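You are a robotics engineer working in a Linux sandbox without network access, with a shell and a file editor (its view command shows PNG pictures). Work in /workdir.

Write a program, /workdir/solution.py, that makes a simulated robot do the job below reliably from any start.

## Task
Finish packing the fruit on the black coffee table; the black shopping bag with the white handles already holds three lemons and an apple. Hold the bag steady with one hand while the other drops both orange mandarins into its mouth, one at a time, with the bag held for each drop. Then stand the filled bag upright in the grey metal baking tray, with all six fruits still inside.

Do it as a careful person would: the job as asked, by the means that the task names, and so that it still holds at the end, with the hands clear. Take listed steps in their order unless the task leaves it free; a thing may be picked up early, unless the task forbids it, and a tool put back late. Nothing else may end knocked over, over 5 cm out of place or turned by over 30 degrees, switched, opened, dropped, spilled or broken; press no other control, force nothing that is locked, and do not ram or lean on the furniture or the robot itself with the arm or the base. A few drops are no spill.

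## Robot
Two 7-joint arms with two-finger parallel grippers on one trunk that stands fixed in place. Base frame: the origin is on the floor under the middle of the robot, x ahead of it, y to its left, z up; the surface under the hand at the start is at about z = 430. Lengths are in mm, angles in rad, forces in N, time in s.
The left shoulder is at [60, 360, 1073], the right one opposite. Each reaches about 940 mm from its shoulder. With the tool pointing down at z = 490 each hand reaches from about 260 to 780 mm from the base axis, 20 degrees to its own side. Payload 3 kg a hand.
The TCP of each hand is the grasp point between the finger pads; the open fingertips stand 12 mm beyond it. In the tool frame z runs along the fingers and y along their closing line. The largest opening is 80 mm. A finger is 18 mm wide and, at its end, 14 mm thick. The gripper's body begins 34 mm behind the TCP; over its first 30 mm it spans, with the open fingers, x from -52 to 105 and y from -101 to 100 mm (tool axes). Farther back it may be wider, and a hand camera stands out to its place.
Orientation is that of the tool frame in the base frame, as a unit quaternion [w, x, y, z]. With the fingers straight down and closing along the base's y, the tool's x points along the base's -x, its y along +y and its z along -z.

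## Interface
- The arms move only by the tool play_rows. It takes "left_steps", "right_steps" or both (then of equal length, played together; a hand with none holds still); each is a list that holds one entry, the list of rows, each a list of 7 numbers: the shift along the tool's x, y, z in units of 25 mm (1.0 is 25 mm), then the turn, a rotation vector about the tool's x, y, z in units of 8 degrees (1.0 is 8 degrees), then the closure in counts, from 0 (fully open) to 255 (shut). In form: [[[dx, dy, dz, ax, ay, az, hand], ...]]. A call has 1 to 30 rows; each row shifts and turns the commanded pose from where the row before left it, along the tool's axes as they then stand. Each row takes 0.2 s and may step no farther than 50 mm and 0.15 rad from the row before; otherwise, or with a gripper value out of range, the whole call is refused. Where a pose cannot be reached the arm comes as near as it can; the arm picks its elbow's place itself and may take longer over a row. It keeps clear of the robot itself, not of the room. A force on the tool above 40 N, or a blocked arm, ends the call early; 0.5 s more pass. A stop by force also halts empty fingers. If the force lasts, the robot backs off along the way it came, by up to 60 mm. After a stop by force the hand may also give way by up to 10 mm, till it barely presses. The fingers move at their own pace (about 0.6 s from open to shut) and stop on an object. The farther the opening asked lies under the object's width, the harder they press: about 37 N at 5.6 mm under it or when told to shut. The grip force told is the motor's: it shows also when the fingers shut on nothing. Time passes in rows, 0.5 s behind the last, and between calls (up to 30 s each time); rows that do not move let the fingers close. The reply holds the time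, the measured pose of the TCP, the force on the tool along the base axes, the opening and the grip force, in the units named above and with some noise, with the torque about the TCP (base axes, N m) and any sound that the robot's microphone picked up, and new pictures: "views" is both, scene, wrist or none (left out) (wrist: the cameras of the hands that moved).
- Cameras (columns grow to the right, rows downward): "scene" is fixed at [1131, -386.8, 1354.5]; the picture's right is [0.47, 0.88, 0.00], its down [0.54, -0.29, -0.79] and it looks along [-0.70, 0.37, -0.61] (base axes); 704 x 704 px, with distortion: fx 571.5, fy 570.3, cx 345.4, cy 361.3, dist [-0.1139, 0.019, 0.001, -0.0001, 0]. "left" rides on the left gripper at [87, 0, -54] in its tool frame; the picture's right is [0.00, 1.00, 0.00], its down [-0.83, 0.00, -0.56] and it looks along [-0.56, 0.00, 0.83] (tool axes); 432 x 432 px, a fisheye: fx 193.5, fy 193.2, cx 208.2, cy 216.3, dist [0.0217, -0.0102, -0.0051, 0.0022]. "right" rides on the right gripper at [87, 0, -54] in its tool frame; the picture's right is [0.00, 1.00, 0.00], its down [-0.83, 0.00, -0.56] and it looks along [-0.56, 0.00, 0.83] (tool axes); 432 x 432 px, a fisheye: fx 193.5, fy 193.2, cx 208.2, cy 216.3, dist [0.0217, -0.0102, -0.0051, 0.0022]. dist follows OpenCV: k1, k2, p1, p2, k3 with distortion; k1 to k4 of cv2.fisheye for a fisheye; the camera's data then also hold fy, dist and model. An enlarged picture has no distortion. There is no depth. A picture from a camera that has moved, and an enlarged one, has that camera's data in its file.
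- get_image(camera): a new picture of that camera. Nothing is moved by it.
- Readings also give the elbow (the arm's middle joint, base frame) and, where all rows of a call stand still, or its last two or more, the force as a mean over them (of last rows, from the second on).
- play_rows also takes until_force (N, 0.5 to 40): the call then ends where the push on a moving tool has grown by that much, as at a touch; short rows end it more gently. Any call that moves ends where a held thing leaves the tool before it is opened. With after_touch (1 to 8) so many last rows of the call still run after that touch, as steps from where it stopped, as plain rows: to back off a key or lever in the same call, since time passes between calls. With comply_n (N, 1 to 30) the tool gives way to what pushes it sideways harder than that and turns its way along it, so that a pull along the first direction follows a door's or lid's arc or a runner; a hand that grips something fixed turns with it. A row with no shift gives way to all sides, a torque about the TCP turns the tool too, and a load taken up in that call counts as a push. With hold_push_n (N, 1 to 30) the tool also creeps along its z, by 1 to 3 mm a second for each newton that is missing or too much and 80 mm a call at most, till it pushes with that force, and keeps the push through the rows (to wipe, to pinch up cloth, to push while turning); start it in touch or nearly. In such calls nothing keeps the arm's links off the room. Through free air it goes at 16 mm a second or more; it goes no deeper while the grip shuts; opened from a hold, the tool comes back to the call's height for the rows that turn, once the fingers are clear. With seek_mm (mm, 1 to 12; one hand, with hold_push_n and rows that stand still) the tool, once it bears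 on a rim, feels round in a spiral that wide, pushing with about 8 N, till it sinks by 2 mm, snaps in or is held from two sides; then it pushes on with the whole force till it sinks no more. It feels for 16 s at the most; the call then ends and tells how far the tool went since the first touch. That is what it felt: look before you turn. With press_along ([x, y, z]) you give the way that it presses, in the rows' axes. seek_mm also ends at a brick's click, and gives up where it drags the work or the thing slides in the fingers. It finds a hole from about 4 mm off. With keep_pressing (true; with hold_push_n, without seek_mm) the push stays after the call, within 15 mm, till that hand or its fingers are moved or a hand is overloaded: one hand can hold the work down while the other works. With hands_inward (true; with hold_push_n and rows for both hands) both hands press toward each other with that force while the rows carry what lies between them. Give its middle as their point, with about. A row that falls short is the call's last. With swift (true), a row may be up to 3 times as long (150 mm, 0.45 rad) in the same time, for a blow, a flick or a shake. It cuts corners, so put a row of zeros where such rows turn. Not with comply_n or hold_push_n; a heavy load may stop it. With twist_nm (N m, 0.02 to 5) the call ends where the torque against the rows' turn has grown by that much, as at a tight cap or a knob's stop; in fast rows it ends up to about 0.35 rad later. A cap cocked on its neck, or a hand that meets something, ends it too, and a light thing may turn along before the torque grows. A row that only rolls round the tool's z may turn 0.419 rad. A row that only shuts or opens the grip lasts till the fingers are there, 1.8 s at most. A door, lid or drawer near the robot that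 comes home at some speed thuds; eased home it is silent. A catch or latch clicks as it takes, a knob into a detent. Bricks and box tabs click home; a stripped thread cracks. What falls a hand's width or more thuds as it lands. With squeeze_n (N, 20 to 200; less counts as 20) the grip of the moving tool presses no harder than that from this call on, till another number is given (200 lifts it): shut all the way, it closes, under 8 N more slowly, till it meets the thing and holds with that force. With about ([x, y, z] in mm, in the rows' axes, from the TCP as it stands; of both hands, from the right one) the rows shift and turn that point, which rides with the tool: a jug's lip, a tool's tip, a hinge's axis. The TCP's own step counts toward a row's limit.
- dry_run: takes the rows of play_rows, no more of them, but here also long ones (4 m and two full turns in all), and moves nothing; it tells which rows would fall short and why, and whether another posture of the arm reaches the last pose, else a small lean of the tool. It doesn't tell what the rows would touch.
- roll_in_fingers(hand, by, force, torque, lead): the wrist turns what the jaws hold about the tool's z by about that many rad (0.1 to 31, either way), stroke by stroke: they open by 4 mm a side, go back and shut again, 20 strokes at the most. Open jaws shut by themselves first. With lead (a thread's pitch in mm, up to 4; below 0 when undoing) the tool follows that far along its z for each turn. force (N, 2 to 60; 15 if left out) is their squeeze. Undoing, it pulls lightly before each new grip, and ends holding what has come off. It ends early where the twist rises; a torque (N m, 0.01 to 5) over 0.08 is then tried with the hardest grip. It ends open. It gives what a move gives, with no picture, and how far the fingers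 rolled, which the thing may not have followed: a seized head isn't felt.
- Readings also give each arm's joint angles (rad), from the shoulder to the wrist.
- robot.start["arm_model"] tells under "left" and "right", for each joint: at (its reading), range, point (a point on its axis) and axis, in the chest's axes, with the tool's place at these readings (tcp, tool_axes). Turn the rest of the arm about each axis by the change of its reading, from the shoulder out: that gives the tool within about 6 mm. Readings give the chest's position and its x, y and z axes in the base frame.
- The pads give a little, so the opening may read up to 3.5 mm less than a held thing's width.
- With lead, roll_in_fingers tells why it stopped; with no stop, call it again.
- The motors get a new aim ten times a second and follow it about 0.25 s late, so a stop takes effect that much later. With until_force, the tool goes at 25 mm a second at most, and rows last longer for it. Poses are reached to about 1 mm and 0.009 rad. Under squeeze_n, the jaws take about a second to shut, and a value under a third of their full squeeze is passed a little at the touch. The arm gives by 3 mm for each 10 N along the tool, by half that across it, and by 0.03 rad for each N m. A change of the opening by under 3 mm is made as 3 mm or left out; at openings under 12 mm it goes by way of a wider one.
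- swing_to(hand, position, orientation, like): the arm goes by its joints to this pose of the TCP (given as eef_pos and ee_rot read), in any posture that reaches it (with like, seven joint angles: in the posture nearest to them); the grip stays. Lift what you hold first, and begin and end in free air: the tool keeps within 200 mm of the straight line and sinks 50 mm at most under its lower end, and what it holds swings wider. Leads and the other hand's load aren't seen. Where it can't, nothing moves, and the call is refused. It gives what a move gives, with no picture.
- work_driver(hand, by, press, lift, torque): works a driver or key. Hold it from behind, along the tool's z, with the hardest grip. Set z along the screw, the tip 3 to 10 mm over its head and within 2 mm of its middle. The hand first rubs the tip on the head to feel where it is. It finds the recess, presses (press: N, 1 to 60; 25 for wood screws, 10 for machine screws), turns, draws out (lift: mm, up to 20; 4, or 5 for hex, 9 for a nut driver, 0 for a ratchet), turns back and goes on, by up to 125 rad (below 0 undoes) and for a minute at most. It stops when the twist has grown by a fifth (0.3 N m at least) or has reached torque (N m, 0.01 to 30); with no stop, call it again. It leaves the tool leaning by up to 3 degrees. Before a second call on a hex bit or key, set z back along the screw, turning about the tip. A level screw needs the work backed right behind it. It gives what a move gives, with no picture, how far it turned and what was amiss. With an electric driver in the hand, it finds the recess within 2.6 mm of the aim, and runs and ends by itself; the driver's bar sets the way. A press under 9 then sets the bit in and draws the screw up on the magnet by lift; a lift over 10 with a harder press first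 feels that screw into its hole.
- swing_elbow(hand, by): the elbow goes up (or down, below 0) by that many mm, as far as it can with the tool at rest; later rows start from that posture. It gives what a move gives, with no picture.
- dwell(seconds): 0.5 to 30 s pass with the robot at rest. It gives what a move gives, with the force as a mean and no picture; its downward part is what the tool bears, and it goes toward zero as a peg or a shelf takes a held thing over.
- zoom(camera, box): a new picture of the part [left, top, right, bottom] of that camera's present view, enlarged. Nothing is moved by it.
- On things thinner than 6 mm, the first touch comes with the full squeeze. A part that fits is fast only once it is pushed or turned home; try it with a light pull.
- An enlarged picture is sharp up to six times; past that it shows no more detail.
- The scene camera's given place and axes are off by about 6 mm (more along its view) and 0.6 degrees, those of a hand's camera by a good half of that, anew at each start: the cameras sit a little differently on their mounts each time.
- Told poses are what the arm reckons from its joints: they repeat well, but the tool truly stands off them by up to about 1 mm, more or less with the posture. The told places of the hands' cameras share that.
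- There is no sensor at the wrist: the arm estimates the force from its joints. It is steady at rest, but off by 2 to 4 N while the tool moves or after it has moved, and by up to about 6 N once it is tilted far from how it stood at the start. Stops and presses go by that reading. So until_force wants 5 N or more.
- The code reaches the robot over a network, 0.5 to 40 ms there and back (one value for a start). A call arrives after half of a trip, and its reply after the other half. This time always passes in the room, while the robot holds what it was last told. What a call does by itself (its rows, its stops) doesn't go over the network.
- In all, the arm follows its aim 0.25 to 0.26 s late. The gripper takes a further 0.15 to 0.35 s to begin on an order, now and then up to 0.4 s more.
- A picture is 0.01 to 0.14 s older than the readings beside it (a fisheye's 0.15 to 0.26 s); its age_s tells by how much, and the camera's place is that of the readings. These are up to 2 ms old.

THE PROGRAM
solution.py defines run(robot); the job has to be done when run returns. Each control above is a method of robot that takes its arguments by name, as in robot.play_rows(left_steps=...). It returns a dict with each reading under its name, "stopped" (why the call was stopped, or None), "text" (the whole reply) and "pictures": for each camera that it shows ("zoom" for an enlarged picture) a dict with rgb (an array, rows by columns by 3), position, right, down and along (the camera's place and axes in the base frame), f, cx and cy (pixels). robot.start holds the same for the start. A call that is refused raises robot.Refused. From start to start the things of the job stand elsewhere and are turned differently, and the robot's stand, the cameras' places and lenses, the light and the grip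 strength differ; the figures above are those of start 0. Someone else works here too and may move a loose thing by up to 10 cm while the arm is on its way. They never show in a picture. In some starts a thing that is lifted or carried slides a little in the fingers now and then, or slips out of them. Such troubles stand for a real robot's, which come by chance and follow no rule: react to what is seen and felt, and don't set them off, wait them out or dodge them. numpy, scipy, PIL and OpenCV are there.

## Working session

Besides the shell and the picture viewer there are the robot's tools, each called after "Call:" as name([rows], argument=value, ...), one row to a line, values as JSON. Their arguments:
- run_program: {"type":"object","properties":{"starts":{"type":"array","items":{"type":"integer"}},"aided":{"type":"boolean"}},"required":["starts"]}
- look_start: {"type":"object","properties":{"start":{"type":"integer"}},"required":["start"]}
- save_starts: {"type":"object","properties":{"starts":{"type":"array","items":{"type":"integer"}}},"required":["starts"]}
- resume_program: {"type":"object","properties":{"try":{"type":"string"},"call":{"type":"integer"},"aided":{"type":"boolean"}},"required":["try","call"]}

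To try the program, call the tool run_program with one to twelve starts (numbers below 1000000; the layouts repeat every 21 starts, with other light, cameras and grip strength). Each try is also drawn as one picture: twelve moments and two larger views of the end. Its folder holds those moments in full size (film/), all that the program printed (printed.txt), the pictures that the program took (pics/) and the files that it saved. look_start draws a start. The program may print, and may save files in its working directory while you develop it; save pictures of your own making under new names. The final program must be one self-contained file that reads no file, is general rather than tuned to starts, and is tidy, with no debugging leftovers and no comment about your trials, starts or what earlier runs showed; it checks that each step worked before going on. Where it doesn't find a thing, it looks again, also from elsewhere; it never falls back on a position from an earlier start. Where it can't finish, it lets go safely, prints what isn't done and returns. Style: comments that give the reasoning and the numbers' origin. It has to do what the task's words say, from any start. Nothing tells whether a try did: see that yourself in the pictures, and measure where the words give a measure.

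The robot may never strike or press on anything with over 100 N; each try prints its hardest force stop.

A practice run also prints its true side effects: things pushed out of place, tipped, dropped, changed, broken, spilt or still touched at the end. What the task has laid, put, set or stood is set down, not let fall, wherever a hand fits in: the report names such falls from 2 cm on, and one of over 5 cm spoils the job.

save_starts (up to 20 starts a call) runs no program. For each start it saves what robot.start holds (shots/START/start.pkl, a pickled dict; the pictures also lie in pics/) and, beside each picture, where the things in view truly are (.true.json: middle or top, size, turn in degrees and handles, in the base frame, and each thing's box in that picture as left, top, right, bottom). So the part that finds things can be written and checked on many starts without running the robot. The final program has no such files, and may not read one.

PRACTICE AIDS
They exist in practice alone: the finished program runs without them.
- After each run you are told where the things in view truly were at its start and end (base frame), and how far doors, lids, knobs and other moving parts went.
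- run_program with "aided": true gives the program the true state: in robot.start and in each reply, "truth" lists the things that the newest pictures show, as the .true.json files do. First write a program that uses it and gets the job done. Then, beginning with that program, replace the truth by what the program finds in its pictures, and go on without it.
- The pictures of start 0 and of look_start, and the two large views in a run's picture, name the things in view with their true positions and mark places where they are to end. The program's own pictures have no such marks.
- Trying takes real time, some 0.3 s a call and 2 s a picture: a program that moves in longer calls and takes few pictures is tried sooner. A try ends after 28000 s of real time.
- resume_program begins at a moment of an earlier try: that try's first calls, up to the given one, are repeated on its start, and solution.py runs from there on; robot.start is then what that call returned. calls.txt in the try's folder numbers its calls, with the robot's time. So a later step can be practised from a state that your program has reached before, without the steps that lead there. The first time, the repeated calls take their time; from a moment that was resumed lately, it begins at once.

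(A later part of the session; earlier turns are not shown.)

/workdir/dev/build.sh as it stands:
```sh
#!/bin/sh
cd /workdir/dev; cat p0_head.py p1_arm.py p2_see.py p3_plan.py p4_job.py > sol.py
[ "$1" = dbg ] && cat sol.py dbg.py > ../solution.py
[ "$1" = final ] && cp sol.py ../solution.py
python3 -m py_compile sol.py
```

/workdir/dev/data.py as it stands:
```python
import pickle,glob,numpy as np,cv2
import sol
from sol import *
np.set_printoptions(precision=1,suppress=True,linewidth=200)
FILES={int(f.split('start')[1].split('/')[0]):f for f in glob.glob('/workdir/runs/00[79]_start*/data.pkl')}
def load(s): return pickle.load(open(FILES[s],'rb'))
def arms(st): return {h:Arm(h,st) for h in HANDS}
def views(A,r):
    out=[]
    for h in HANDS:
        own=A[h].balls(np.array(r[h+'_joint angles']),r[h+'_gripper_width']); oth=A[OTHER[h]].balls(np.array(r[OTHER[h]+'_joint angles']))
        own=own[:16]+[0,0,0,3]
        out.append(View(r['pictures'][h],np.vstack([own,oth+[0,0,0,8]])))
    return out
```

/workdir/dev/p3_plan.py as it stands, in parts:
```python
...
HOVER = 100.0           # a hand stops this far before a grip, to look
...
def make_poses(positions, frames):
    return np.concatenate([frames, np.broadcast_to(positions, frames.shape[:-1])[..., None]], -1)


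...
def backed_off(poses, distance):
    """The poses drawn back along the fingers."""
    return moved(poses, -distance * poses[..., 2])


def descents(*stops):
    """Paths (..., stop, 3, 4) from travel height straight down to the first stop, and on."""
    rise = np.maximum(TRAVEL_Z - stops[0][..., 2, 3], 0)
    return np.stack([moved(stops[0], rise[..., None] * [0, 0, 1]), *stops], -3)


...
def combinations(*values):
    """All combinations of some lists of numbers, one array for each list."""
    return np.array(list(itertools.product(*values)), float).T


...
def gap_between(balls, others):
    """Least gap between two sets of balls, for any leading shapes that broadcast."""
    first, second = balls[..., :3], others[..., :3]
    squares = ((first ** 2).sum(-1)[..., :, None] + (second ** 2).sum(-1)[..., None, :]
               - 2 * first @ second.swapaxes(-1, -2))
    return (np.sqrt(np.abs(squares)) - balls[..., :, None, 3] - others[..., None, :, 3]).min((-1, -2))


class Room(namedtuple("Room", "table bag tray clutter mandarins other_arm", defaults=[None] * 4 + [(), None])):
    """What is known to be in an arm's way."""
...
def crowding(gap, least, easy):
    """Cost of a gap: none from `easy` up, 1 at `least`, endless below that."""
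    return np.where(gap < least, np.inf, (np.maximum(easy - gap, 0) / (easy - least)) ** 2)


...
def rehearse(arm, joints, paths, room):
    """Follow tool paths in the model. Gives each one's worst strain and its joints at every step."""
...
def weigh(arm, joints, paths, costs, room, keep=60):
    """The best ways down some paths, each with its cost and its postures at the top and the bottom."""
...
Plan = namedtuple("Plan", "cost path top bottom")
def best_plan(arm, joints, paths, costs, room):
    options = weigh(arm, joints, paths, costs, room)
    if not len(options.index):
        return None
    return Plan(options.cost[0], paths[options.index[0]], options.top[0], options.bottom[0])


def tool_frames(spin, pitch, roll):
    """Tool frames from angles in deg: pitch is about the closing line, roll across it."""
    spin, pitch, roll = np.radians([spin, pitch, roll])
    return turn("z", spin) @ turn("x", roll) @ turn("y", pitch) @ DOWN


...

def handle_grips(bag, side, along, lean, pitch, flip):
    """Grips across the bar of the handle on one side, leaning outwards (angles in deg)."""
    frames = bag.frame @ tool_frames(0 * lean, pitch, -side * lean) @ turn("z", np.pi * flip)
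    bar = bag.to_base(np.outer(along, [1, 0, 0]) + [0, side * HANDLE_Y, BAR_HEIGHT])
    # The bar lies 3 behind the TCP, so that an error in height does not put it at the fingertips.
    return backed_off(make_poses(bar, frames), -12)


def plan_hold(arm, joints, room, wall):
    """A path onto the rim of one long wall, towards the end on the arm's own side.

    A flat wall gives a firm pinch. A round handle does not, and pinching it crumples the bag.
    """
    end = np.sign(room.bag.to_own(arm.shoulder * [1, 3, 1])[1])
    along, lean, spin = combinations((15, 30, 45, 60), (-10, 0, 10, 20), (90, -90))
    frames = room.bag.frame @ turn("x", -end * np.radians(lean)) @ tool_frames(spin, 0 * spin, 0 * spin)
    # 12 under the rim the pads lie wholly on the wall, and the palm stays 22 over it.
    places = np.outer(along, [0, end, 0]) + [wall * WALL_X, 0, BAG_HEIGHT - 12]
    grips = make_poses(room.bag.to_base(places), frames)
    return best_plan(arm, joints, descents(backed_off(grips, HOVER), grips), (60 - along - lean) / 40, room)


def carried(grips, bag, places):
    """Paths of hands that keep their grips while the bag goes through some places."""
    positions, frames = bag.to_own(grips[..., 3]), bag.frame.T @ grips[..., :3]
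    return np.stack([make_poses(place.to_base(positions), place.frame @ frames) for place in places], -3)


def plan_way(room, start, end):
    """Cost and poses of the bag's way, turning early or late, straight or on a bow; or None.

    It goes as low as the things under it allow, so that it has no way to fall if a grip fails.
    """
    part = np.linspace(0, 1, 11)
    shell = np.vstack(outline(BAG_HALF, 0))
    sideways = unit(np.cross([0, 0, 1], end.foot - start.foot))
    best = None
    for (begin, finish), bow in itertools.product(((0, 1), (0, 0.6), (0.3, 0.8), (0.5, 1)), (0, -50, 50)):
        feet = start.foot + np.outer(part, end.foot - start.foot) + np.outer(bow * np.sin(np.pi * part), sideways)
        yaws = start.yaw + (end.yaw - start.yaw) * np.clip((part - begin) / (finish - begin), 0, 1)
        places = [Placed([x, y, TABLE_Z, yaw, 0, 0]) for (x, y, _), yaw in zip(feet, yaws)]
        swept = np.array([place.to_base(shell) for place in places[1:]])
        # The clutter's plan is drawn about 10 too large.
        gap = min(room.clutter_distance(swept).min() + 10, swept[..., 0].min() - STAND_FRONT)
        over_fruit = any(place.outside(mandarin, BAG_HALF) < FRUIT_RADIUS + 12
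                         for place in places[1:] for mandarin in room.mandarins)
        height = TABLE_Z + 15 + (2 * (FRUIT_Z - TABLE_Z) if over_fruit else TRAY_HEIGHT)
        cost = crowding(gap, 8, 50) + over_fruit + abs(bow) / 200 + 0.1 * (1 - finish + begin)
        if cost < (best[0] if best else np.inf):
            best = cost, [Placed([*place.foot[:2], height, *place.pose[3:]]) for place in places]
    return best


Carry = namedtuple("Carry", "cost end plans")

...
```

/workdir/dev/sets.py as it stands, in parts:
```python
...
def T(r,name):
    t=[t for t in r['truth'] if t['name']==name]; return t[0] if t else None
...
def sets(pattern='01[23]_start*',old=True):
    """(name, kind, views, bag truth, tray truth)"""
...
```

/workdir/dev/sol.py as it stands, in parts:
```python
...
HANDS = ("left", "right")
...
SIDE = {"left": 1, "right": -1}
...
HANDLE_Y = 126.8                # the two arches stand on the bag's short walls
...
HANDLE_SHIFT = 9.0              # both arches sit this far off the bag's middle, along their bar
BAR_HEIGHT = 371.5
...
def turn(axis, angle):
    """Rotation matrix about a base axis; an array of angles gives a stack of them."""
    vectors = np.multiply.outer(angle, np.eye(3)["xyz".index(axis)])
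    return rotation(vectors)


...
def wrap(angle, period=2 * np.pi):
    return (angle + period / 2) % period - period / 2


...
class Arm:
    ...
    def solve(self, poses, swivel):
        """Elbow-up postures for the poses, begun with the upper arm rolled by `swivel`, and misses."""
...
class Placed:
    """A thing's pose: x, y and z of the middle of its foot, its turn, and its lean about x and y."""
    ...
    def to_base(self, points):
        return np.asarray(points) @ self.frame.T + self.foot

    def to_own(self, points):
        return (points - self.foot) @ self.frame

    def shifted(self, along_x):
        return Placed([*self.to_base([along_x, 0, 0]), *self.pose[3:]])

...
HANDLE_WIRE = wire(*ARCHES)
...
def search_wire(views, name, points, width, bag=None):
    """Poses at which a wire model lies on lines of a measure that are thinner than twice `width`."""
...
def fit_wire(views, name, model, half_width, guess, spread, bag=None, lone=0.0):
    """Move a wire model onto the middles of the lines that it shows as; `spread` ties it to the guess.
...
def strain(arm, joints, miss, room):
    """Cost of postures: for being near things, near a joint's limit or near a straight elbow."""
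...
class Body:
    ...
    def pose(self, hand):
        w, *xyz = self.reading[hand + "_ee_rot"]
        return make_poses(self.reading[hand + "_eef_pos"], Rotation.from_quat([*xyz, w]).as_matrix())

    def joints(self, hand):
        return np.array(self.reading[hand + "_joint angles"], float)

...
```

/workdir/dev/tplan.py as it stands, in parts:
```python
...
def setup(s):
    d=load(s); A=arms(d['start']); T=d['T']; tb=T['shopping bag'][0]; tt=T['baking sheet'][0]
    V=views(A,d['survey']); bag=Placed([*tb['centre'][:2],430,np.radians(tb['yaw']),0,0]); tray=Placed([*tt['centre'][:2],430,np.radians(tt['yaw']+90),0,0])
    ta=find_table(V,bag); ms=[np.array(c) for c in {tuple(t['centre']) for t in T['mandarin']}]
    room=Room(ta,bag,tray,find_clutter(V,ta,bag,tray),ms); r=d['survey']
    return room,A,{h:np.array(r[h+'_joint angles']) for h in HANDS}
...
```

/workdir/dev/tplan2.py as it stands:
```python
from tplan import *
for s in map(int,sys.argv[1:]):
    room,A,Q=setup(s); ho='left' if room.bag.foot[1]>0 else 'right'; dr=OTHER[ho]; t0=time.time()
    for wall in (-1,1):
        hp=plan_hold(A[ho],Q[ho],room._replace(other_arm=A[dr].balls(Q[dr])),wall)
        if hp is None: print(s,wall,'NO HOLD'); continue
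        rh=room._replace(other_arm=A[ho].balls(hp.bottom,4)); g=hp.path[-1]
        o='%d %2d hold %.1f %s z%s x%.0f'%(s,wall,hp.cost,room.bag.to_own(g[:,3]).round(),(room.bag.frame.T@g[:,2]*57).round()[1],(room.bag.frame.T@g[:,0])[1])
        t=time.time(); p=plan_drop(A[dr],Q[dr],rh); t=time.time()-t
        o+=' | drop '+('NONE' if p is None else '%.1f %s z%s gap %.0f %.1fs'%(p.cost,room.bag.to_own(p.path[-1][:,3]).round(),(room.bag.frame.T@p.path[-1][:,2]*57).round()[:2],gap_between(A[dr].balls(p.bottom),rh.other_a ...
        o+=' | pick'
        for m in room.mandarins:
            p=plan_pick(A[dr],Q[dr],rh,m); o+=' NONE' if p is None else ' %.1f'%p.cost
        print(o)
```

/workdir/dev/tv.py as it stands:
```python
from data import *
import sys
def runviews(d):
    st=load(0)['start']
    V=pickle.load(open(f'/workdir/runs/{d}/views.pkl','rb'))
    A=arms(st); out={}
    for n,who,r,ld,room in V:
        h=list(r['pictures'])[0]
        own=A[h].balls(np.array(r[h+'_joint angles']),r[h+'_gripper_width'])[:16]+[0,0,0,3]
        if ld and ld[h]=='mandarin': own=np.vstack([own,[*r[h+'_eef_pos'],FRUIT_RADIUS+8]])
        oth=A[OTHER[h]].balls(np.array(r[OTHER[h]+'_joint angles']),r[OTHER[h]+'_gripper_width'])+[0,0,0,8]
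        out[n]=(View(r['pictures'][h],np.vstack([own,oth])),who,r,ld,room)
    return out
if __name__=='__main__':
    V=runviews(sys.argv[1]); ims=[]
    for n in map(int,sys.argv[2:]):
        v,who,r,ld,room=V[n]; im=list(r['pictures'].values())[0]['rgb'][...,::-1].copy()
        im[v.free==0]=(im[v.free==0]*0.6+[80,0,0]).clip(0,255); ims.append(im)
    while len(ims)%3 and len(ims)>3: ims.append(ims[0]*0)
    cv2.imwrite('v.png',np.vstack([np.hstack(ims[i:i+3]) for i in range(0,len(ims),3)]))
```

```bash
cd /workdir/dev && python3 - <<'E'
s=open('p3_plan.py').read()
s=s.replace('''combinations((15, 30, 45, 60), (-10, 0, 10, 20), (90, -90))''','''combinations(range(10, 61, 10), range(-12, 31, 6), (90, -90))''')
s=s.replace('''    return best_plan(arm, joints, descents(backed_off(grips, HOVER), grips), (60 - along - lean) / 40, room)''','''    # The further the wrist, some 200 up, stands out from the bag's middle, the more room the other hand has.
    costs = (140 - along - 200 * np.radians(lean)) / 20
    return best_plan(arm, joints, descents(backed_off(grips, HOVER), grips), costs, room)''')
open('p3_plan.py','w').write(s)
E
./build.sh; python3 tplan2.py $(seq 0 20)
```

```text
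0 -1 NO HOLD
0  1 hold 4.9 [ 98.  40. 289.] z-18.0 x-1 | drop 4.9 [-38. -50. 361.] z[28. 13.] gap 47 0.4s | pick 1.1 1.2
1 -1 hold 4.6 [-98.  50. 289.] z-12.0 x-1 | drop 2.0 [ 38.   0. 361.] z[-15.  14.] gap 41 0.8s | pick 1.0 0.9
1  1 hold 4.8 [ 98.  40. 289.] z-18.0 x-1 | drop 3.9 [-38. -25. 361.] z[28. 13.] gap 39 0.3s | pick 1.0 0.9
2 -1 NO HOLD
2  1 hold 4.8 [ 98.  40. 289.] z-18.0 x-1 | drop 3.0 [-38.   0. 361.] z[28. 25.] gap 43 0.4s | pick 1.1 2.5
3 -1 hold 4.7 [-98.  50. 289.] z-12.0 x-1 | drop 2.0 [ 38.   0. 361.] z[-15.  14.] gap 41 0.7s | pick 1.2 1.0
3  1 hold 4.8 [ 98.  40. 289.] z-18.0 x-1 | drop 4.0 [-38. -25. 361.] z[28. 13.] gap 39 0.3s | pick 1.2 1.0
4 -1 hold 4.9 [-98.  60. 289.] z-6.0 x-1 | drop 1.9 [ 38. -25. 361.] z[-15.   0.] gap 46 0.8s | pick 1.0 1.0
4  1 hold 4.8 [ 98.  40. 289.] z-18.0 x-1 | drop 4.4 [-38. -50. 361.] z[28. 13.] gap 46 0.3s | pick 1.0 1.0
5 -1 NO HOLD
5  1 hold 4.8 [ 98.  40. 289.] z-18.0 x-1 | drop 2.7 [-38. -25. 391.] z[28. 25.] gap 42 0.4s | pick 0.9 0.9
6 -1 NO HOLD
6  1 hold 4.8 [ 98.  40. 289.] z-18.0 x-1 | drop 3.0 [-38.   0. 361.] z[28. 25.] gap 43 0.4s | pick 1.3 1.7
7 -1 NO HOLD
7  1 hold 4.8 [ 98.  40. 289.] z-18.0 x-1 | drop 2.8 [-38. -25. 391.] z[28. 25.] gap 42 0.4s | pick 1.2 NONE
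8 -1 hold 4.3 [-98.  50. 289.] z-12.0 x-1 | drop 4.8 [ 38. -25. 391.] z[-49.   7.] gap 36 0.4s | pick NONE NONE
8  1 hold 4.7 [ 98.  40. 289.] z-18.0 x-1 | drop NONE | pick NONE NONE
9 -1 hold 4.9 [-98.  50. 289.] z-12.0 x-1 | drop 2.2 [ 38. -25. 391.] z[-15.  28.] gap 53 0.7s | pick 2.3 2.3
9  1 hold 4.8 [ 98.  40. 289.] z-18.0 x-1 | drop 3.1 [-38.   0. 361.] z[28. 25.] gap 42 0.4s | pick 2.3 2.3
10 -1 NO HOLD
10  1 hold 4.8 [ 98.  40. 289.] z-18.0 x-1 | drop 2.6 [-38. -25. 391.] z[28. 25.] gap 44 0.4s | pick 1.0 1.1
11 -1 hold 4.6 [-98.  50. 289.] z-12.0 x-1 | drop 2.0 [ 38.   0. 361.] z[-15.  14.] gap 41 0.8s | pick 1.3 1.0
11  1 hold 4.8 [ 98.  40. 289.] z-18.0 x-1 | drop 3.8 [-38.   0. 361.] z[28. 25.] gap 36 0.3s | pick 1.3 1.0
12 -1 NO HOLD
12  1 hold 4.8 [ 98.  40. 289.] z-18.0 x-1 | drop 3.8 [-38. -25. 361.] z[28. 13.] gap 42 0.3s | pick 0.9 1.4
13 -1 NO HOLD
13  1 hold 5.0 [ 98.  40. 289.] z-12.0 x-1 | drop 7.8 [-38. -50. 361.] z[28. 13.] gap 35 0.2s | pick 1.2 0.9
14 -1 NO HOLD
14  1 hold 4.8 [ 98.  40. 289.] z-18.0 x-1 | drop 3.0 [-38.   0. 361.] z[28. 25.] gap 43 0.4s | pick 1.0 1.7
15 -1 NO HOLD
15  1 hold 4.8 [ 98.  40. 289.] z-18.0 x-1 | drop 3.0 [-38. -25. 391.] z[28. 25.] gap 39 0.4s | pick NONE 1.4
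16 -1 hold 4.6 [-98.  50. 289.] z-12.0 x-1 | drop 1.8 [ 38. -25. 361.] z[-15.   0.] gap 47 0.8s | pick 2.5 1.0
16  1 hold 4.8 [ 98.  40. 289.] z-18.0 x-1 | drop 4.4 [-38. -50. 361.] z[28. 13.] gap 46 0.3s | pick 2.5 1.0
17 -1 hold 10.9 [-98.  30. 289.] z12.0 x1 | drop 3.0 [ 38. -25. 391.] z[-28.  13.] gap 38 0.4s | pick 2.4 1.2
17  1 hold 4.8 [ 98.  40. 289.] z-18.0 x-1 | drop 4.5 [-38. -50. 361.] z[28. 13.] gap 48 0.3s | pick 2.4 1.2
18 -1 NO HOLD
18  1 hold 4.9 [ 98.  40. 289.] z-18.0 x-1 | drop 4.4 [-38. -50. 361.] z[28. 13.] gap 45 0.3s | pick 3.2 1.0
19 -1 hold 10.5 [-98.  30. 289.] z12.0 x1 | drop 3.0 [ 38. -25. 391.] z[-28.  13.] gap 38 0.4s | pick 1.2 1.6
19  1 hold 4.8 [ 98.  40. 289.] z-18.0 x-1 | drop 4.4 [-38. -50. 361.] z[28. 13.] gap 48 0.4s | pick 1.2 1.6
20 -1 NO HOLD
20  1 hold 4.8 [ 98.  40. 289.] z-18.0 x-1 | drop 3.6 [-38.   0. 361.] z[28. 25.] gap 45 0.4s | pick 1.7 2.0
```

```bash
cd /workdir/dev
for s in 7 8; do grep -n "get_i" ../runs/013_start$s/log.txt | tail -22 | cut -c1-150; done
```

```text
227:147 t263 get_i view<look_from<measure_tray<stand_in_tray  right s[534, -68, 633, 8, 6] m[523, -21, 470, 132, 130] m[580, -38, 470, -112, 44] b[579
231:151 t272 get_i view<look_from<measure_tray<stand_in_tray  right s[534, -68, 633, 8, 6] m[523, -21, 470, 132, 130] m[580, -38, 470, -112, 44] b[579
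240:158 t288 get_i view<see_bag<grasp_bag<carry<stand_in_tray  left s[534, -68, 633, 8, 6] m[523, -21, 470, 132, 130] m[580, -38, 470, -112, 44] b[579
241:159 t288 get_i view<see_bag<grasp_bag<carry<stand_in_tray  right s[534, -68, 633, 8, 6] m[523, -21, 470, 132, 130] m[580, -38, 470, -112, 44] b[57
245:162 t292 get_i view<see_bag<grasp_bag<carry<stand_in_tray  left s[534, -68, 633, 8, 6] m[523, -21, 470, 132, 130] m[580, -38, 470, -112, 44] b[579
246:163 t292 get_i view<see_bag<grasp_bag<carry<stand_in_tray  right s[534, -68, 633, 8, 6] m[523, -21, 470, 132, 130] m[580, -38, 470, -112, 44] b[57
252:167 t300 get_i view<survey  left s[534, -68, 633, 8, 6] m[523, -21, 470, 132, 130] m[580, -38, 470, -112, 44] b[579, -288, 439, -82, 0] 
253:168 t300 get_i view<survey  right s[534, -68, 633, 8, 6] m[523, -21, 470, 132, 130] m[580, -38, 470, -112, 44] b[579, -288, 439, -82, 0] 
266:171 t304 get_i view<look_from<measure_tray<stand_in_tray  right s[534, -68, 633, 8, 6] m[523, -21, 470, 132, 130] m[580, -38, 470, -112, 44] b[579
270:175 t312 get_i view<look_from<measure_tray<stand_in_tray  right s[534, -68, 633, 8, 6] m[523, -21, 470, 132, 130] m[580, -38, 470, -112, 44] b[579
279:182 t328 get_i view<see_bag<grasp_bag<carry<stand_in_tray  left s[534, -68, 633, 8, 6] m[523, -21, 470, 132, 130] m[580, -38, 470, -112, 44] b[579
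280:183 t328 get_i view<see_bag<grasp_bag<carry<stand_in_tray  right s[534, -68, 633, 8, 6] m[523, -21, 470, 132, 130] m[580, -38, 470, -112, 44] b[57
284:186 t333 get_i view<see_bag<grasp_bag<carry<stand_in_tray  left s[534, -68, 633, 8, 6] m[523, -21, 470, 132, 130] m[580, -38, 470, -112, 44] b[579
285:187 t333 get_i view<see_bag<grasp_bag<carry<stand_in_tray  right s[534, -68, 633, 8, 6] m[523, -21, 470, 132, 130] m[580, -38, 470, -112, 44] b[57
291:191 t340 get_i view<survey  left s[534, -68, 633, 8, 6] m[523, -21, 470, 132, 130] m[580, -38, 470, -112, 44] b[579, -288, 439, -82, 0] 
292:192 t340 get_i view<survey  right s[534, -68, 633, 8, 6] m[523, -21, 470, 132, 130] m[580, -38, 470, -112, 44] b[579, -288, 439, -82, 0] 
305:195 t344 get_i view<look_from<measure_tray<stand_in_tray  right s[534, -68, 633, 8, 6] m[523, -21, 470, 132, 130] m[580, -38, 470, -112, 44] b[579
309:199 t353 get_i view<look_from<measure_tray<stand_in_tray  right s[534, -68, 633, 8, 6] m[523, -21, 470, 132, 130] m[580, -38, 470, -112, 44] b[579
318:206 t368 get_i view<see_bag<grasp_bag<carry<stand_in_tray  left s[534, -68, 633, 8, 6] m[523, -21, 470, 132, 130] m[580, -38, 470, -112, 44] b[579
319:207 t368 get_i view<see_bag<grasp_bag<carry<stand_in_tray  right s[534, -68, 633, 8, 6] m[523, -21, 470, 132, 130] m[580, -38, 470, -112, 44] b[57
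323:210 t372 get_i view<see_bag<grasp_bag<carry<stand_in_tray  left s[534, -68, 633, 8, 6] m[523, -21, 470, 132, 130] m[580, -38, 470, -112, 44] b[579
324:211 t372 get_i view<see_bag<grasp_bag<carry<stand_in_tray  right s[534, -68, 633, 8, 6] m[523, -21, 470, 132, 130] m[580, -38, 470, -112, 44] b[57
253:163 t286 get_i view<survey  right s[641, 17, 632, -176, 6] m[615, 5, 471, -115, 44] m[698, 3, 467, 112, 6] b[588, 252, 439, -83, 0] 
260:166 t289 get_i view<look_from<survey  right s[641, 17, 632, -176, 6] m[615, 5, 471, -115, 44] m[698, 3, 467, 112, 6] b[588, 252, 439, -83, 0] 
280:171 t296 get_i view<look_from<measure_tray<stand_in_tray  left s[641, 17, 632, -176, 6] m[615, 5, 471, -115, 44] m[698, 3, 467, 112, 6] b[588, 252
284:175 t304 get_i view<look_from<measure_tray<stand_in_tray  left s[641, 17, 632, -176, 6] m[615, 5, 471, -115, 44] m[698, 3, 467, 112, 6] b[588, 252
293:182 t318 get_i view<see_bag<grasp_bag<carry<stand_in_tray  left s[641, 17, 632, -176, 6] m[615, 5, 471, -115, 44] m[698, 3, 467, 112, 6] b[588, 25
294:183 t318 get_i view<see_bag<grasp_bag<carry<stand_in_tray  right s[641, 17, 632, -176, 6] m[615, 5, 471, -115, 44] m[698, 3, 467, 112, 6] b[588, 2
298:186 t323 get_i view<see_bag<grasp_bag<carry<stand_in_tray  left s[641, 17, 632, -176, 6] m[615, 5, 471, -115, 44] m[698, 3, 467, 112, 6] b[588, 25
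299:187 t323 get_i view<see_bag<grasp_bag<carry<stand_in_tray  right s[641, 17, 632, -176, 6] m[615, 5, 471, -115, 44] m[698, 3, 467, 112, 6] b[588, 2
305:191 t329 get_i view<survey  left s[641, 17, 632, -176, 6] m[615, 5, 471, -115, 44] m[698, 3, 467, 112, 6] b[588, 252, 439, -83, 0] 
306:192 t329 get_i view<survey  right s[641, 17, 632, -176, 6] m[615, 5, 471, -115, 44] m[698, 3, 467, 112, 6] b[588, 252, 439, -83, 0] 
321:195 t333 get_i view<look_from<measure_tray<stand_in_tray  left s[641, 17, 632, -176, 6] m[615, 5, 471, -115, 44] m[698, 3, 467, 112, 6] b[588, 252
325:199 t342 get_i view<look_from<measure_tray<stand_in_tray  left s[641, 17, 632, -176, 6] m[615, 5, 471, -115, 44] m[698, 3, 467, 112, 6] b[588, 252
334:206 t356 get_i view<see_bag<grasp_bag<carry<stand_in_tray  left s[641, 17, 632, -176, 6] m[615, 5, 471, -115, 44] m[698, 3, 467, 112, 6] b[588, 25
335:207 t356 get_i view<see_bag<grasp_bag<carry<stand_in_tray  right s[641, 17, 632, -176, 6] m[615, 5, 471, -115, 44] m[698, 3, 467, 112, 6] b[588, 2
339:210 t361 get_i view<see_bag<grasp_bag<carry<stand_in_tray  left s[641, 17, 632, -176, 6] m[615, 5, 471, -115, 44] m[698, 3, 467, 112, 6] b[588, 25
340:211 t361 get_i view<see_bag<grasp_bag<carry<stand_in_tray  right s[641, 17, 632, -176, 6] m[615, 5, 471, -115, 44] m[698, 3, 467, 112, 6] b[588, 2
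346:215 t367 get_i view<survey  left s[641, 17, 632, -176, 6] m[615, 5, 471, -115, 44] m[698, 3, 467, 112, 6] b[588, 252, 439, -83, 0] 
347:216 t367 get_i view<survey  right s[641, 17, 632, -176, 6] m[615, 5, 471, -115, 44] m[698, 3, 467, 112, 6] b[588, 252, 439, -83, 0] 
362:219 t371 get_i view<look_from<measure_tray<stand_in_tray  left s[641, 17, 632, -176, 6] m[615, 5, 471, -115, 44] m[698, 3, 467, 112, 6] b[588, 252
366:223 t380 get_i view<look_from<measure_tray<stand_in_tray  left s[641, 17, 632, -176, 6] m[615, 5, 471, -115, 44] m[698, 3, 467, 112, 6] b[588, 252
375:230 t394 get_i view<see_bag<grasp_bag<carry<stand_in_tray  left s[641, 17, 632, -176, 6] m[615, 5, 471, -115, 44] m[698, 3, 467, 112, 6] b[588, 25
376:231 t394 get_i view<see_bag<grasp_bag<carry<stand_in_tray  right s[641, 17, 632, -176, 6] m[615, 5, 471, -115, 44] m[698, 3, 467, 112, 6] b[588, 2
```

```bash
cd /workdir/dev && cat > t16.py <<'E'
from sets import *
def fmt(f): p=f.placed; return '[%d %d %d y%.0f lx%.1f ly%.1f s%.2f v%d]'%(*p.foot,np.degrees(p.yaw),*np.degrees(p.pose[4:]),f.share,f.visible)
for run,groups in (('013_start7',[(167,168),(158,159),(162,163)]),('013_start8',[(191,192),(182,183),(186,187)])):
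    V=runviews(run)
    for g in groups:
        vs=[V[n][0] for n in g]; t=T(V[g[0]][2],'shopping bag')
        guess=search_wire(vs,"white",HANDLE_WIRE[0]-[HANDLE_SHIFT,0,0],16)[0].shifted(-9)
        print(run,g,t['centre'],t['yaw'],t['tilt'],' '.join(fmt(fit_wire(vs,"white",HANDLE_WIRE,7,guess,[60,60,15,.3,s,s])) for s in (.04,.15,.5)))
import collections
R=collections.defaultdict(list)
for name,kind,vs,b,t in sets():
    if kind not in('survey','hover','grip','carry'): continue
    for s in (.04,.15,.5):
        f=fit_wire(vs,"white",HANDLE_WIRE,7,b,[60,60,15,.3,s,s]); 
        R[kind,s].append([*np.degrees(b.frame.T@[*f.placed.pose[4:],0])[:2],*b.to_own(f.placed.to_base([0,0,371]))-[0,0,371],f.share])
for k,v in sorted(R.items()): v=np.array(v); print(k,len(v),'mean',v.mean(0),'sd',v.std(0),'max',np.abs(v).max(0))
E
python3 t16.py
```

```text
013_start7 (167, 168) [534.0, -68.0, 633.0] 8.0 6 [535 -46 433 y8 lx-1.1 ly-0.3 s0.83 v24] [535 -53 434 y8 lx-2.0 ly-0.4 s0.83 v24] [536 -54 435 y8 lx-2.1 ly-0.6 s0.88 v24]
013_start7 (158, 159) [534.0, -68.0, 633.0] 8.0 6 [474 447 430 y80 lx-0.0 ly0.0 s0.62 v24] [474 446 430 y80 lx-0.0 ly0.0 s0.62 v24] [472 447 430 y80 lx0.0 ly0.3 s0.62 v24]
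013_start7 (162, 163) [534.0, -68.0, 633.0] 8.0 6 [559 -84 438 y9 lx-6.0 ly-3.2 s1.00 v24] [571 -84 439 y9 lx-5.8 ly-5.5 s1.00 v24] [572 -84 439 y9 lx-5.9 ly-5.6 s1.00 v24]
013_start8 (191, 192) [641.0, 17.0, 632.0] -176.0 6 [622 13 436 y4 lx2.9 ly0.0 s0.83 v24] [630 23 437 y4 lx4.3 ly-1.4 s0.92 v24] [634 26 437 y4 lx4.7 ly-2.2 s0.92 v24]
013_start8 (182, 183) [641.0, 17.0, 632.0] -176.0 6 [625 27 438 y4 lx4.5 ly-0.5 s0.96 v24] [628 28 438 y4 lx4.7 ly-0.8 s0.96 v24] [628 29 438 y4 lx4.8 ly-0.9 s0.96 v24]
013_start8 (186, 187) [641.0, 17.0, 632.0] -176.0 6 [628 25 438 y3 lx4.3 ly-0.8 s0.71 v24] [631 29 440 y3 lx4.8 ly-1.3 s0.75 v24] [637 30 439 y3 lx5.0 ly-2.5 s0.75 v24]
('carry', 0.04) 31 mean [ 0.7 -0.3 -2.2  1.3  4.5  0.8] sd [1.5 0.6 4.6 5.7 1.6 0.1] max [ 5.7  1.5 13.7 14.   7.3  1. ]
('carry', 0.15) 31 mean [ 1.1 -1.  -2.9  2.1  4.7  0.8] sd [2.  2.  5.6 4.9 1.9 0.1] max [ 6.   4.6 14.6 13.6  8.5  1. ]
('carry', 0.5) 31 mean [ 1.1 -1.1 -3.1  2.2  4.2  0.8] sd [2.  2.2 6.1 5.  1.8 0.1] max [ 5.8  5.8 14.5 14.2  7.2  1. ]
('grip', 0.04) 26 mean [ 0.1 -0.3 -0.1  1.1 -0.4  0.9] sd [0.6 0.9 3.6 2.5 3.2 0.1] max [2.3 3.1 9.9 5.  7.6 1. ]
('grip', 0.15) 26 mean [ 0.  -0.6 -0.4  1.2 -0.3  0.9] sd [0.5 1.2 3.6 2.5 3.2 0.1] max [ 1.2  3.8 10.8  4.9  7.4  1. ]
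('grip', 0.5) 26 mean [ 0.  -0.9 -0.7  1.2 -0.3  0.9] sd [0.5 1.5 3.2 2.5 3.2 0.1] max [1.2 6.1 9.8 4.9 7.5 1. ]
('hover', 0.04) 26 mean [ 0.3 -0.7 -0.7  1.4 -0.1  1. ] sd [0.6 0.5 2.4 2.3 3.6 0. ] max [1.5 1.6 4.2 5.5 7.6 1. ]
('hover', 0.15) 26 mean [ 0.3 -1.2 -1.2  1.4 -0.2  1. ] sd [0.6 0.9 2.5 2.3 3.6 0. ] max [1.5 2.7 4.8 6.  7.6 1. ]
('hover', 0.5) 26 mean [ 0.3 -1.2 -1.1  1.4 -0.2  1. ] sd [0.6 0.9 2.5 2.3 3.5 0. ] max [1.5 2.9 5.2 5.9 7.2 1. ]
('survey', 0.04) 41 mean [ 0.2  0.1  1.1 -1.4  3.1  1. ] sd [0.8 0.1 2.2 3.3 3.1 0. ] max [ 2.7  0.3  7.1 14.7 10.1  1. ]
('survey', 0.15) 41 mean [ 0.3  0.3  1.4 -1.4  3.4  1. ] sd [1.4 0.5 2.2 3.3 3.1 0. ] max [ 3.8  1.2  6.8 13.4 10.2  1. ]
('survey', 0.5) 41 mean [ 0.3  0.3  1.4 -1.4  3.4  1. ] sd [1.4 0.6 2.3 3.2 3.1 0. ] max [ 4.   1.7  7.2 12.  10.4  1. ]
```

```bash
cd /workdir/dev && python3 - <<'E'
s=open('p3_plan.py').read()
a=s.index('def handle_grips'); b=s.index('def plan_hold')
s=s[:a]+s[b:]
a=s.index('def carried'); b=s.index('def plan_way')
s=s[:a]+'''# The bag is carried with shut fingers round each handle's bar: behind the pads they leave a gap, from
# 14 to 26 behind the TCP, that holds the bar like a ring and so cannot let it slip.
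RING_DEPTH = 20.0
Ring = namedtuple("Ring", "side flip pitch first_lean last_lean")      # angles in deg


def ring_poses(ring, places, parts, along=0.0):
    """Poses (..., place, 3, 4) of a hand round a bar. It turns about the bar as the way goes on."""
    poses = []
    for place, part in zip(places, parts):
        lean = ring.first_lean + part * (ring.last_lean - ring.first_lean)
        frames = place.frame @ tool_frames(0 * lean, ring.pitch, -ring.side * lean) @ turn("z", np.pi * ring.flip)
        bar = np.multiply.outer(ring.side, [0, HANDLE_Y, 0]) + [along, 0, BAR_HEIGHT]
        poses.append(backed_off(make_poses(place.to_base(bar), frames), -RING_DEPTH))
    return np.stack(poses, -3)


'''+s[b:]
a=s.index('Carry = namedtuple')
s=s[:a]+'''def ring_options(arm, joints, room, side, way):
    """The best rings that one arm can keep along a way: their costs, plans and the arm's balls in time."""
    leans = (0, 12, 24, 36, 46)
    # More pitch than this would bring the palm down on the bar.
    rings = Ring(*combinations([side], (0, 1), (-9, 0, 9), leans, leans))
    poses = ring_poses(rings, [room.bag, *way], np.r_[0, np.linspace(0, 1, len(way) - 1), 1])
    # The palm ends closer to the bar than any clearance allows, so the last 12 are left unchecked.
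    paths = descents(backed_off(poses[:, 0], HOVER), backed_off(poses[:, 0], 12))
    costs = (rings.pitch / 12) ** 2 + ((rings.first_lean - 24) / 40) ** 2 + ((rings.last_lean - 24) / 40) ** 2
    down = weigh(arm, joints, paths, costs, room, keep=300)
    if not len(down.index):
        return []
    onward = np.concatenate([paths[:, -1:], poses, backed_off(poses[:, -1:], HOVER)], 1)[down.index]
    costs, track = rehearse(arm, down.bottom, onward, Room())
    costs += down.cost
    moments = np.linspace(0, track.shape[1] - 1, 12).astype(int)
    return [(Plan(costs[pick], paths[down.index[pick]], down.top[pick], down.bottom[pick]),
             Ring(*np.array(rings)[:, down.index[pick]]), arm.balls(track[pick, moments]))
            for pick in np.argsort(costs)[:min(np.isfinite(costs).sum(), 40)]]


Carry = namedtuple("Carry", "cost end plans rings")


def plan_carry(arms, joints, room, goal):
    """Rings round both handles that both arms can keep all the way to a goal, either way round."""
    bag = room.bag
    nearest = wrap(goal.yaw - bag.yaw, np.pi)
    best = None
    for swing, left_side in itertools.product((nearest, nearest - np.copysign(np.pi, nearest)), (1, -1)):
        end = Placed([*goal.foot, bag.yaw + swing, 0, 0])
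        crossed = any(place.frame[1, 1] * left_side < -0.6 for place in (bag, end))
        found = None if crossed or abs(swing) > np.radians(135) else plan_way(room, bag, end)
        if not found:
            continue
        options = [ring_options(arms[hand], joints[hand], room, left_side * SIDE[hand], [*found[1], end])
                   for hand in HANDS]
        for pair in itertools.product(*options):
            plans, rings, balls = zip(*pair)
            cost = found[0] + plans[0].cost + plans[1].cost
            if cost < (best.cost if best else np.inf):
                cost += 3 * crowding(gap_between(*balls).min(), 20, 80)
            if cost < (best.cost if best else np.inf):
                best = Carry(cost, end, dict(zip(HANDS, plans)), dict(zip(HANDS, rings)))
    return best
'''
open('p3_plan.py','w').write(s)
E
./build.sh; cat > tplan3.py <<'E'
from tplan import *
for s in map(int,sys.argv[1:]):
    room,A,Q=setup(s); t=time.time(); room=room._replace(mandarins=[])
    c=plan_carry(A,Q,room,Placed([*room.tray.foot[:2],434,room.tray.yaw,0,0]))
    if c: print(s,'carry %.1f'%c.cost,'swing %.0f'%np.degrees(c.end.yaw-room.bag.yaw),'way %.1f'%plan_way(room,room.bag,c.end)[0],[('%.1f'%c.plans[h].cost,np.array(c.rings[h]).astype(int).tolist()) for h in HANDS],'%.1fs'%(time.time()-t))
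    else: print(s,'carry NONE')
E
python3 tplan3.py $(seq 0 20)
```

```text
0 carry 5.0 swing -9 way 0.0 [('3.2', [1, 0, 0, 46, 24]), ('1.7', [-1, 0, 0, 12, 24])] 1.1s
1 carry 3.4 swing 7 way 0.0 [('1.8', [1, 0, 0, 12, 24]), ('1.6', [-1, 0, 0, 24, 24])] 1.3s
2 carry 3.5 swing -7 way 0.0 [('1.9', [1, 0, 0, 24, 24]), ('1.7', [-1, 0, 0, 24, 24])] 1.2s
3 carry 3.5 swing 0 way 0.0 [('1.8', [1, 0, 0, 12, 24]), ('1.7', [-1, 0, 0, 24, 24])] 1.4s
4 carry 6.3 swing 89 way 0.0 [('2.8', [1, 1, 0, 24, 0]), ('2.0', [-1, 0, 0, 36, 36])] 2.4s
5 carry 3.8 swing 67 way 0.0 [('2.1', [1, 0, 0, 12, 24]), ('1.7', [-1, 0, 0, 24, 24])] 2.3s
6 carry 8.2 swing 84 way 0.0 [('3.1', [1, 0, 9, 12, 24]), ('2.3', [-1, 0, 0, 46, 24])] 2.0s
7 carry 3.5 swing 8 way 0.0 [('1.8', [1, 0, 0, 24, 24]), ('1.7', [-1, 0, 0, 24, 24])] 1.3s
8 carry 3.3 swing 6 way 0.0 [('1.7', [-1, 1, 0, 24, 24]), ('1.6', [1, 1, 0, 24, 24])] 1.5s
9 carry 3.4 swing 0 way 0.0 [('1.8', [1, 0, 0, 12, 24]), ('1.6', [-1, 0, 0, 24, 24])] 1.4s
10 carry 3.5 swing -6 way 0.0 [('1.8', [1, 0, 0, 24, 24]), ('1.7', [-1, 0, 0, 24, 24])] 1.4s
11 carry 3.4 swing 0 way 0.0 [('1.8', [1, 0, 0, 12, 24]), ('1.6', [-1, 0, 0, 24, 24])] 1.6s
12 carry 5.9 swing 96 way 0.0 [('3.1', [1, 1, 9, 0, 24]), ('1.9', [-1, 0, 0, 36, 24])] 2.4s
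13 carry NONE
14 carry 3.5 swing -15 way 0.0 [('1.8', [1, 0, 0, 24, 24]), ('1.7', [-1, 0, 0, 24, 24])] 1.4s
15 carry 6.2 swing 92 way 0.0 [('3.2', [1, 1, 0, 0, 36]), ('2.2', [-1, 0, 0, 46, 12])] 2.5s
16 carry 3.5 swing 0 way 0.0 [('1.8', [1, 0, 0, 12, 24]), ('1.7', [-1, 0, 0, 24, 24])] 1.5s
17 carry NONE
18 carry 10.3 swing 102 way 0.0 [('6.7', [1, 1, 9, 0, 12]), ('1.7', [-1, 0, 0, 24, 24])] 2.1s
19 carry NONE
20 carry 3.6 swing 0 way 0.0 [('1.9', [1, 0, 0, 24, 24]), ('1.7', [-1, 0, 0, 24, 24])] 1.4s
```

```bash
cd /workdir/dev && cat > t17.py <<'E'
from tplan import *
for s in map(int,sys.argv[1:]):
    room,A,Q=setup(s); room=room._replace(mandarins=[]); bag=room.bag; goal=Placed([*room.tray.foot[:2],434,room.tray.yaw,0,0])
    print('--',s,bag.foot,np.degrees(bag.yaw),goal.foot,np.degrees(wrap(goal.yaw,np.pi)))
    nearest = wrap(goal.yaw - bag.yaw, np.pi)
    for swing, ls in itertools.product((nearest, nearest - np.copysign(np.pi, nearest)), (1, -1)):
        end = Placed([*goal.foot, bag.yaw + swing, 0, 0])
        crossed = any(place.frame[1, 1] * ls < -0.6 for place in (bag, end))
        if crossed or abs(swing)>np.radians(135): continue
        found=plan_way(room,bag,end)
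        if not found: print('no way'); continue
        O=[ring_options(A[h],Q[h],room,ls*SIDE[h],[*found[1],end]) for h in HANDS]
        o='swing %.0f ls %d '%(np.degrees(swing),ls)+str([len(x) for x in O])
        if all(O): o+=' maxgap %.0f'%max(gap_between(a[2],b[2]).min() for a in O[0] for b in O[1])
        print(o)
        for h,x in zip(HANDS,O):
            if x: continue
            for nm,pl in (('start',bag),('end',end)):
                r=Ring(*combinations([ls*SIDE[h]],(0,1),(-27,-18,-9,0,9,18,27),(-24,-12,0,12,24,36,46),[0])); P=ring_poses(r,[pl],[0])[:,0]
                ok=set()
                for sw in (0,-.6,.6,-1.2,1.2):
                    q,m=A[h].solve(backed_off(P,12),np.full(len(P),sw)); c=strain(A[h],q,m,Room())
                    ok|={(int(r.flip[i]),int(r.pitch[i]),int(r.first_lean[i])) for i in np.flatnonzero(np.isfinite(c))}
                print('   ',h,nm,P[0][:,3],{(f,p):[l for a,b,l in sorted(ok) if (a,b)==(f,p)] for f,p,_ in sorted(ok) if abs(p)<=18})
E
python3 t17.py 13 17 19 18
```

```text
-- 13 [333. 230. 430.] 0.0 [ 457. -258.  434.] -81.0
swing -81 ls 1 [5, 0]
    right start [342.1  96.  785.2] {(0, -18): [-24, -12, 0, 12, 24], (0, -9): [-24, -12, 0, 12, 24], (0, 0): [-24, -12, 0, 12, 24, 36, 46], (0, 9): [-24, -12, 0, 12, 24, 36, 46], (0, 18): [-24, -12, 0, 12, 24, 36, 46], (1, -18): [-24, -12, 0, 12, 24], (1, -9): [-24, -12, 0, 12, 24], (1, 0): [-24, -12, 0, 12, 24, 36], (1, 9): [-24, -12, 0, 12, 24, 36, 46], (1, 18): [-24, -12, 0, 12, 24, 36, 46]}
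    right end [ 326.  -287.9  789.2] {(0, -18): [-24, -12, 0, 12, 24], (0, -9): [-24, -12, 0, 12], (0, 0): [-24, -12, 0], (0, 9): [-24, -12, 0, 12], (0, 18): [-24, -12, 0, 12], (1, -18): [-24, -12, 0, 12], (1, -9): [-24, -12, 0, 12], (1, 0): [-24, -12, 0], (1, 9): [-24, -12, 0, 12], (1, 18): [-24, -12, 0, 12]}
swing 99 ls 1 [0, 40]
    left start [342.1 364.  785.2] {(0, -18): [-24, 24, 36, 46], (0, -9): [-24, -12, 0, 12, 24, 36, 46], (0, 0): [-24, -12, 0, 12, 24, 36, 46], (0, 9): [-24, -12, 0, 12, 24, 36, 46], (0, 18): [-24, -12, 0, 12, 24, 36, 46], (1, -18): [-24, 36], (1, -9): [-24, -12, 0, 12, 24], (1, 0): [-24, -12, 0, 12, 24, 46], (1, 9): [-24, -12, 0, 12, 24, 36, 46], (1, 18): [-24, -12, 0, 12, 24, 36, 46]}
    left end [ 323.2 -270.   789.2] {(0, -18): [-24, -12, 0, 12, 24, 36, 46], (0, -9): [-24, -12, 0, 12, 24, 36, 46], (0, 0): [-24, -12, 0, 12, 24, 36, 46], (0, 9): [-24, -12, 0, 12, 24, 36, 46], (0, 18): [-24, -12, 0, 12, 24, 36, 46], (1, -18): [-24, -12, 0, 12, 24, 36, 46], (1, -9): [-24, -12, 0, 12, 24, 36, 46], (1, 0): [-24, -12, 0, 12, 24, 36, 46], (1, 9): [-24, -12, 0, 12, 24, 36, 46], (1, 18): [-24, -12, 0, 12, 24, 36, 46]}
-- 17 [395. 180. 430.] 0.0 [ 529. -365.  434.] -74.99999999999999
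swing -75 ls 1 [0, 31]
    left start [404.1 314.  785.2] {(0, -18): [-24, 36, 46], (0, -9): [-24, -12, 12, 24, 36, 46], (0, 0): [-24, -12, 0, 12, 24, 36, 46], (0, 9): [-24, -12, 0, 12, 24, 36, 46], (0, 18): [-24, -12, 0, 12, 24, 36, 46], (1, -18): [-24, 36, 46], (1, -9): [-24, -12, 24, 36, 46], (1, 0): [-24, -12, 0, 12, 24, 36, 46], (1, 9): [-24, -12, 0, 12, 24, 36, 46], (1, 18): [-24, -12, 0, 12, 24, 36, 46]}
    left end [ 660.8 -339.1  789.2] {}
swing 105 ls 1 [0, 40]
    left start [404.1 314.  785.2] {(0, -18): [-24, 36, 46], (0, -9): [-24, -12, 12, 24, 36, 46], (0, 0): [-24, -12, 0, 12, 24, 36, 46], (0, 9): [-24, -12, 0, 12, 24, 36, 46], (0, 18): [-24, -12, 0, 12, 24, 36, 46], (1, -18): [-24, 36, 46], (1, -9): [-24, -12, 24, 36, 46], (1, 0): [-24, -12, 0, 12, 24, 36, 46], (1, 9): [-24, -12, 0, 12, 24, 36, 46], (1, 18): [-24, -12, 0, 12, 24, 36, 46]}
    left end [ 397.2 -390.9  789.2] {(0, 9): [12, 24, 36, 46], (0, 18): [-24, -12, 0, 12, 24, 36, 46], (1, 9): [12, 24, 36, 46], (1, 18): [-24, -12, 0, 12, 24, 36, 46]}
-- 19 [399. 180. 430.] 0.0 [ 565. -360.  434.] -36.0
swing -36 ls 1 [0, 40]
    left start [408.1 314.  785.2] {(0, -18): [-24, 36, 46], (0, -9): [-24, -12, 0, 12, 24, 36, 46], (0, 0): [-24, -12, 0, 12, 24, 36, 46], (0, 9): [-24, -12, 0, 12, 24, 36, 46], (0, 18): [-24, -12, 0, 12, 24, 36, 46], (1, -18): [-24, 36, 46], (1, -9): [-24, -12, 0, 12, 24, 36, 46], (1, 0): [-24, -12, 0, 12, 24, 36, 46], (1, 9): [-24, -12, 0, 12, 24, 36, 46], (1, 18): [-24, -12, 0, 12, 24, 36, 46]}
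    left end [ 651.1 -256.9  789.2] {(0, -18): [0, 12, 24, 36, 46], (1, -18): [0, 12, 24, 36, 46]}
-- 18 [356. 230. 430.] 0.0 [ 505. -318.  434.] -77.99999999999999
swing -78 ls 1 [0, 11]
    left start [365.1 364.  785.2] {(0, -18): [-24, 24, 36, 46], (0, -9): [-24, -12, 12, 24, 36, 46], (0, 0): [-24, -12, 0, 12, 24, 36, 46], (0, 9): [-24, -12, 0, 12, 24, 36, 46], (0, 18): [-24, -12, 0, 12, 24, 36, 46], (1, -18): [-24], (1, -9): [-24, -12, 24], (1, 0): [-24, -12, 0, 12, 24, 36, 46], (1, 9): [-24, -12, 0, 12, 24, 36, 46], (1, 18): [-24, -12, 0, 12, 24, 36, 46]}
    left end [ 638.  -299.   789.2] {(0, -18): [-24], (1, -18): [-24]}
swing 102 ls 1 [6, 40] maxgap 41
```

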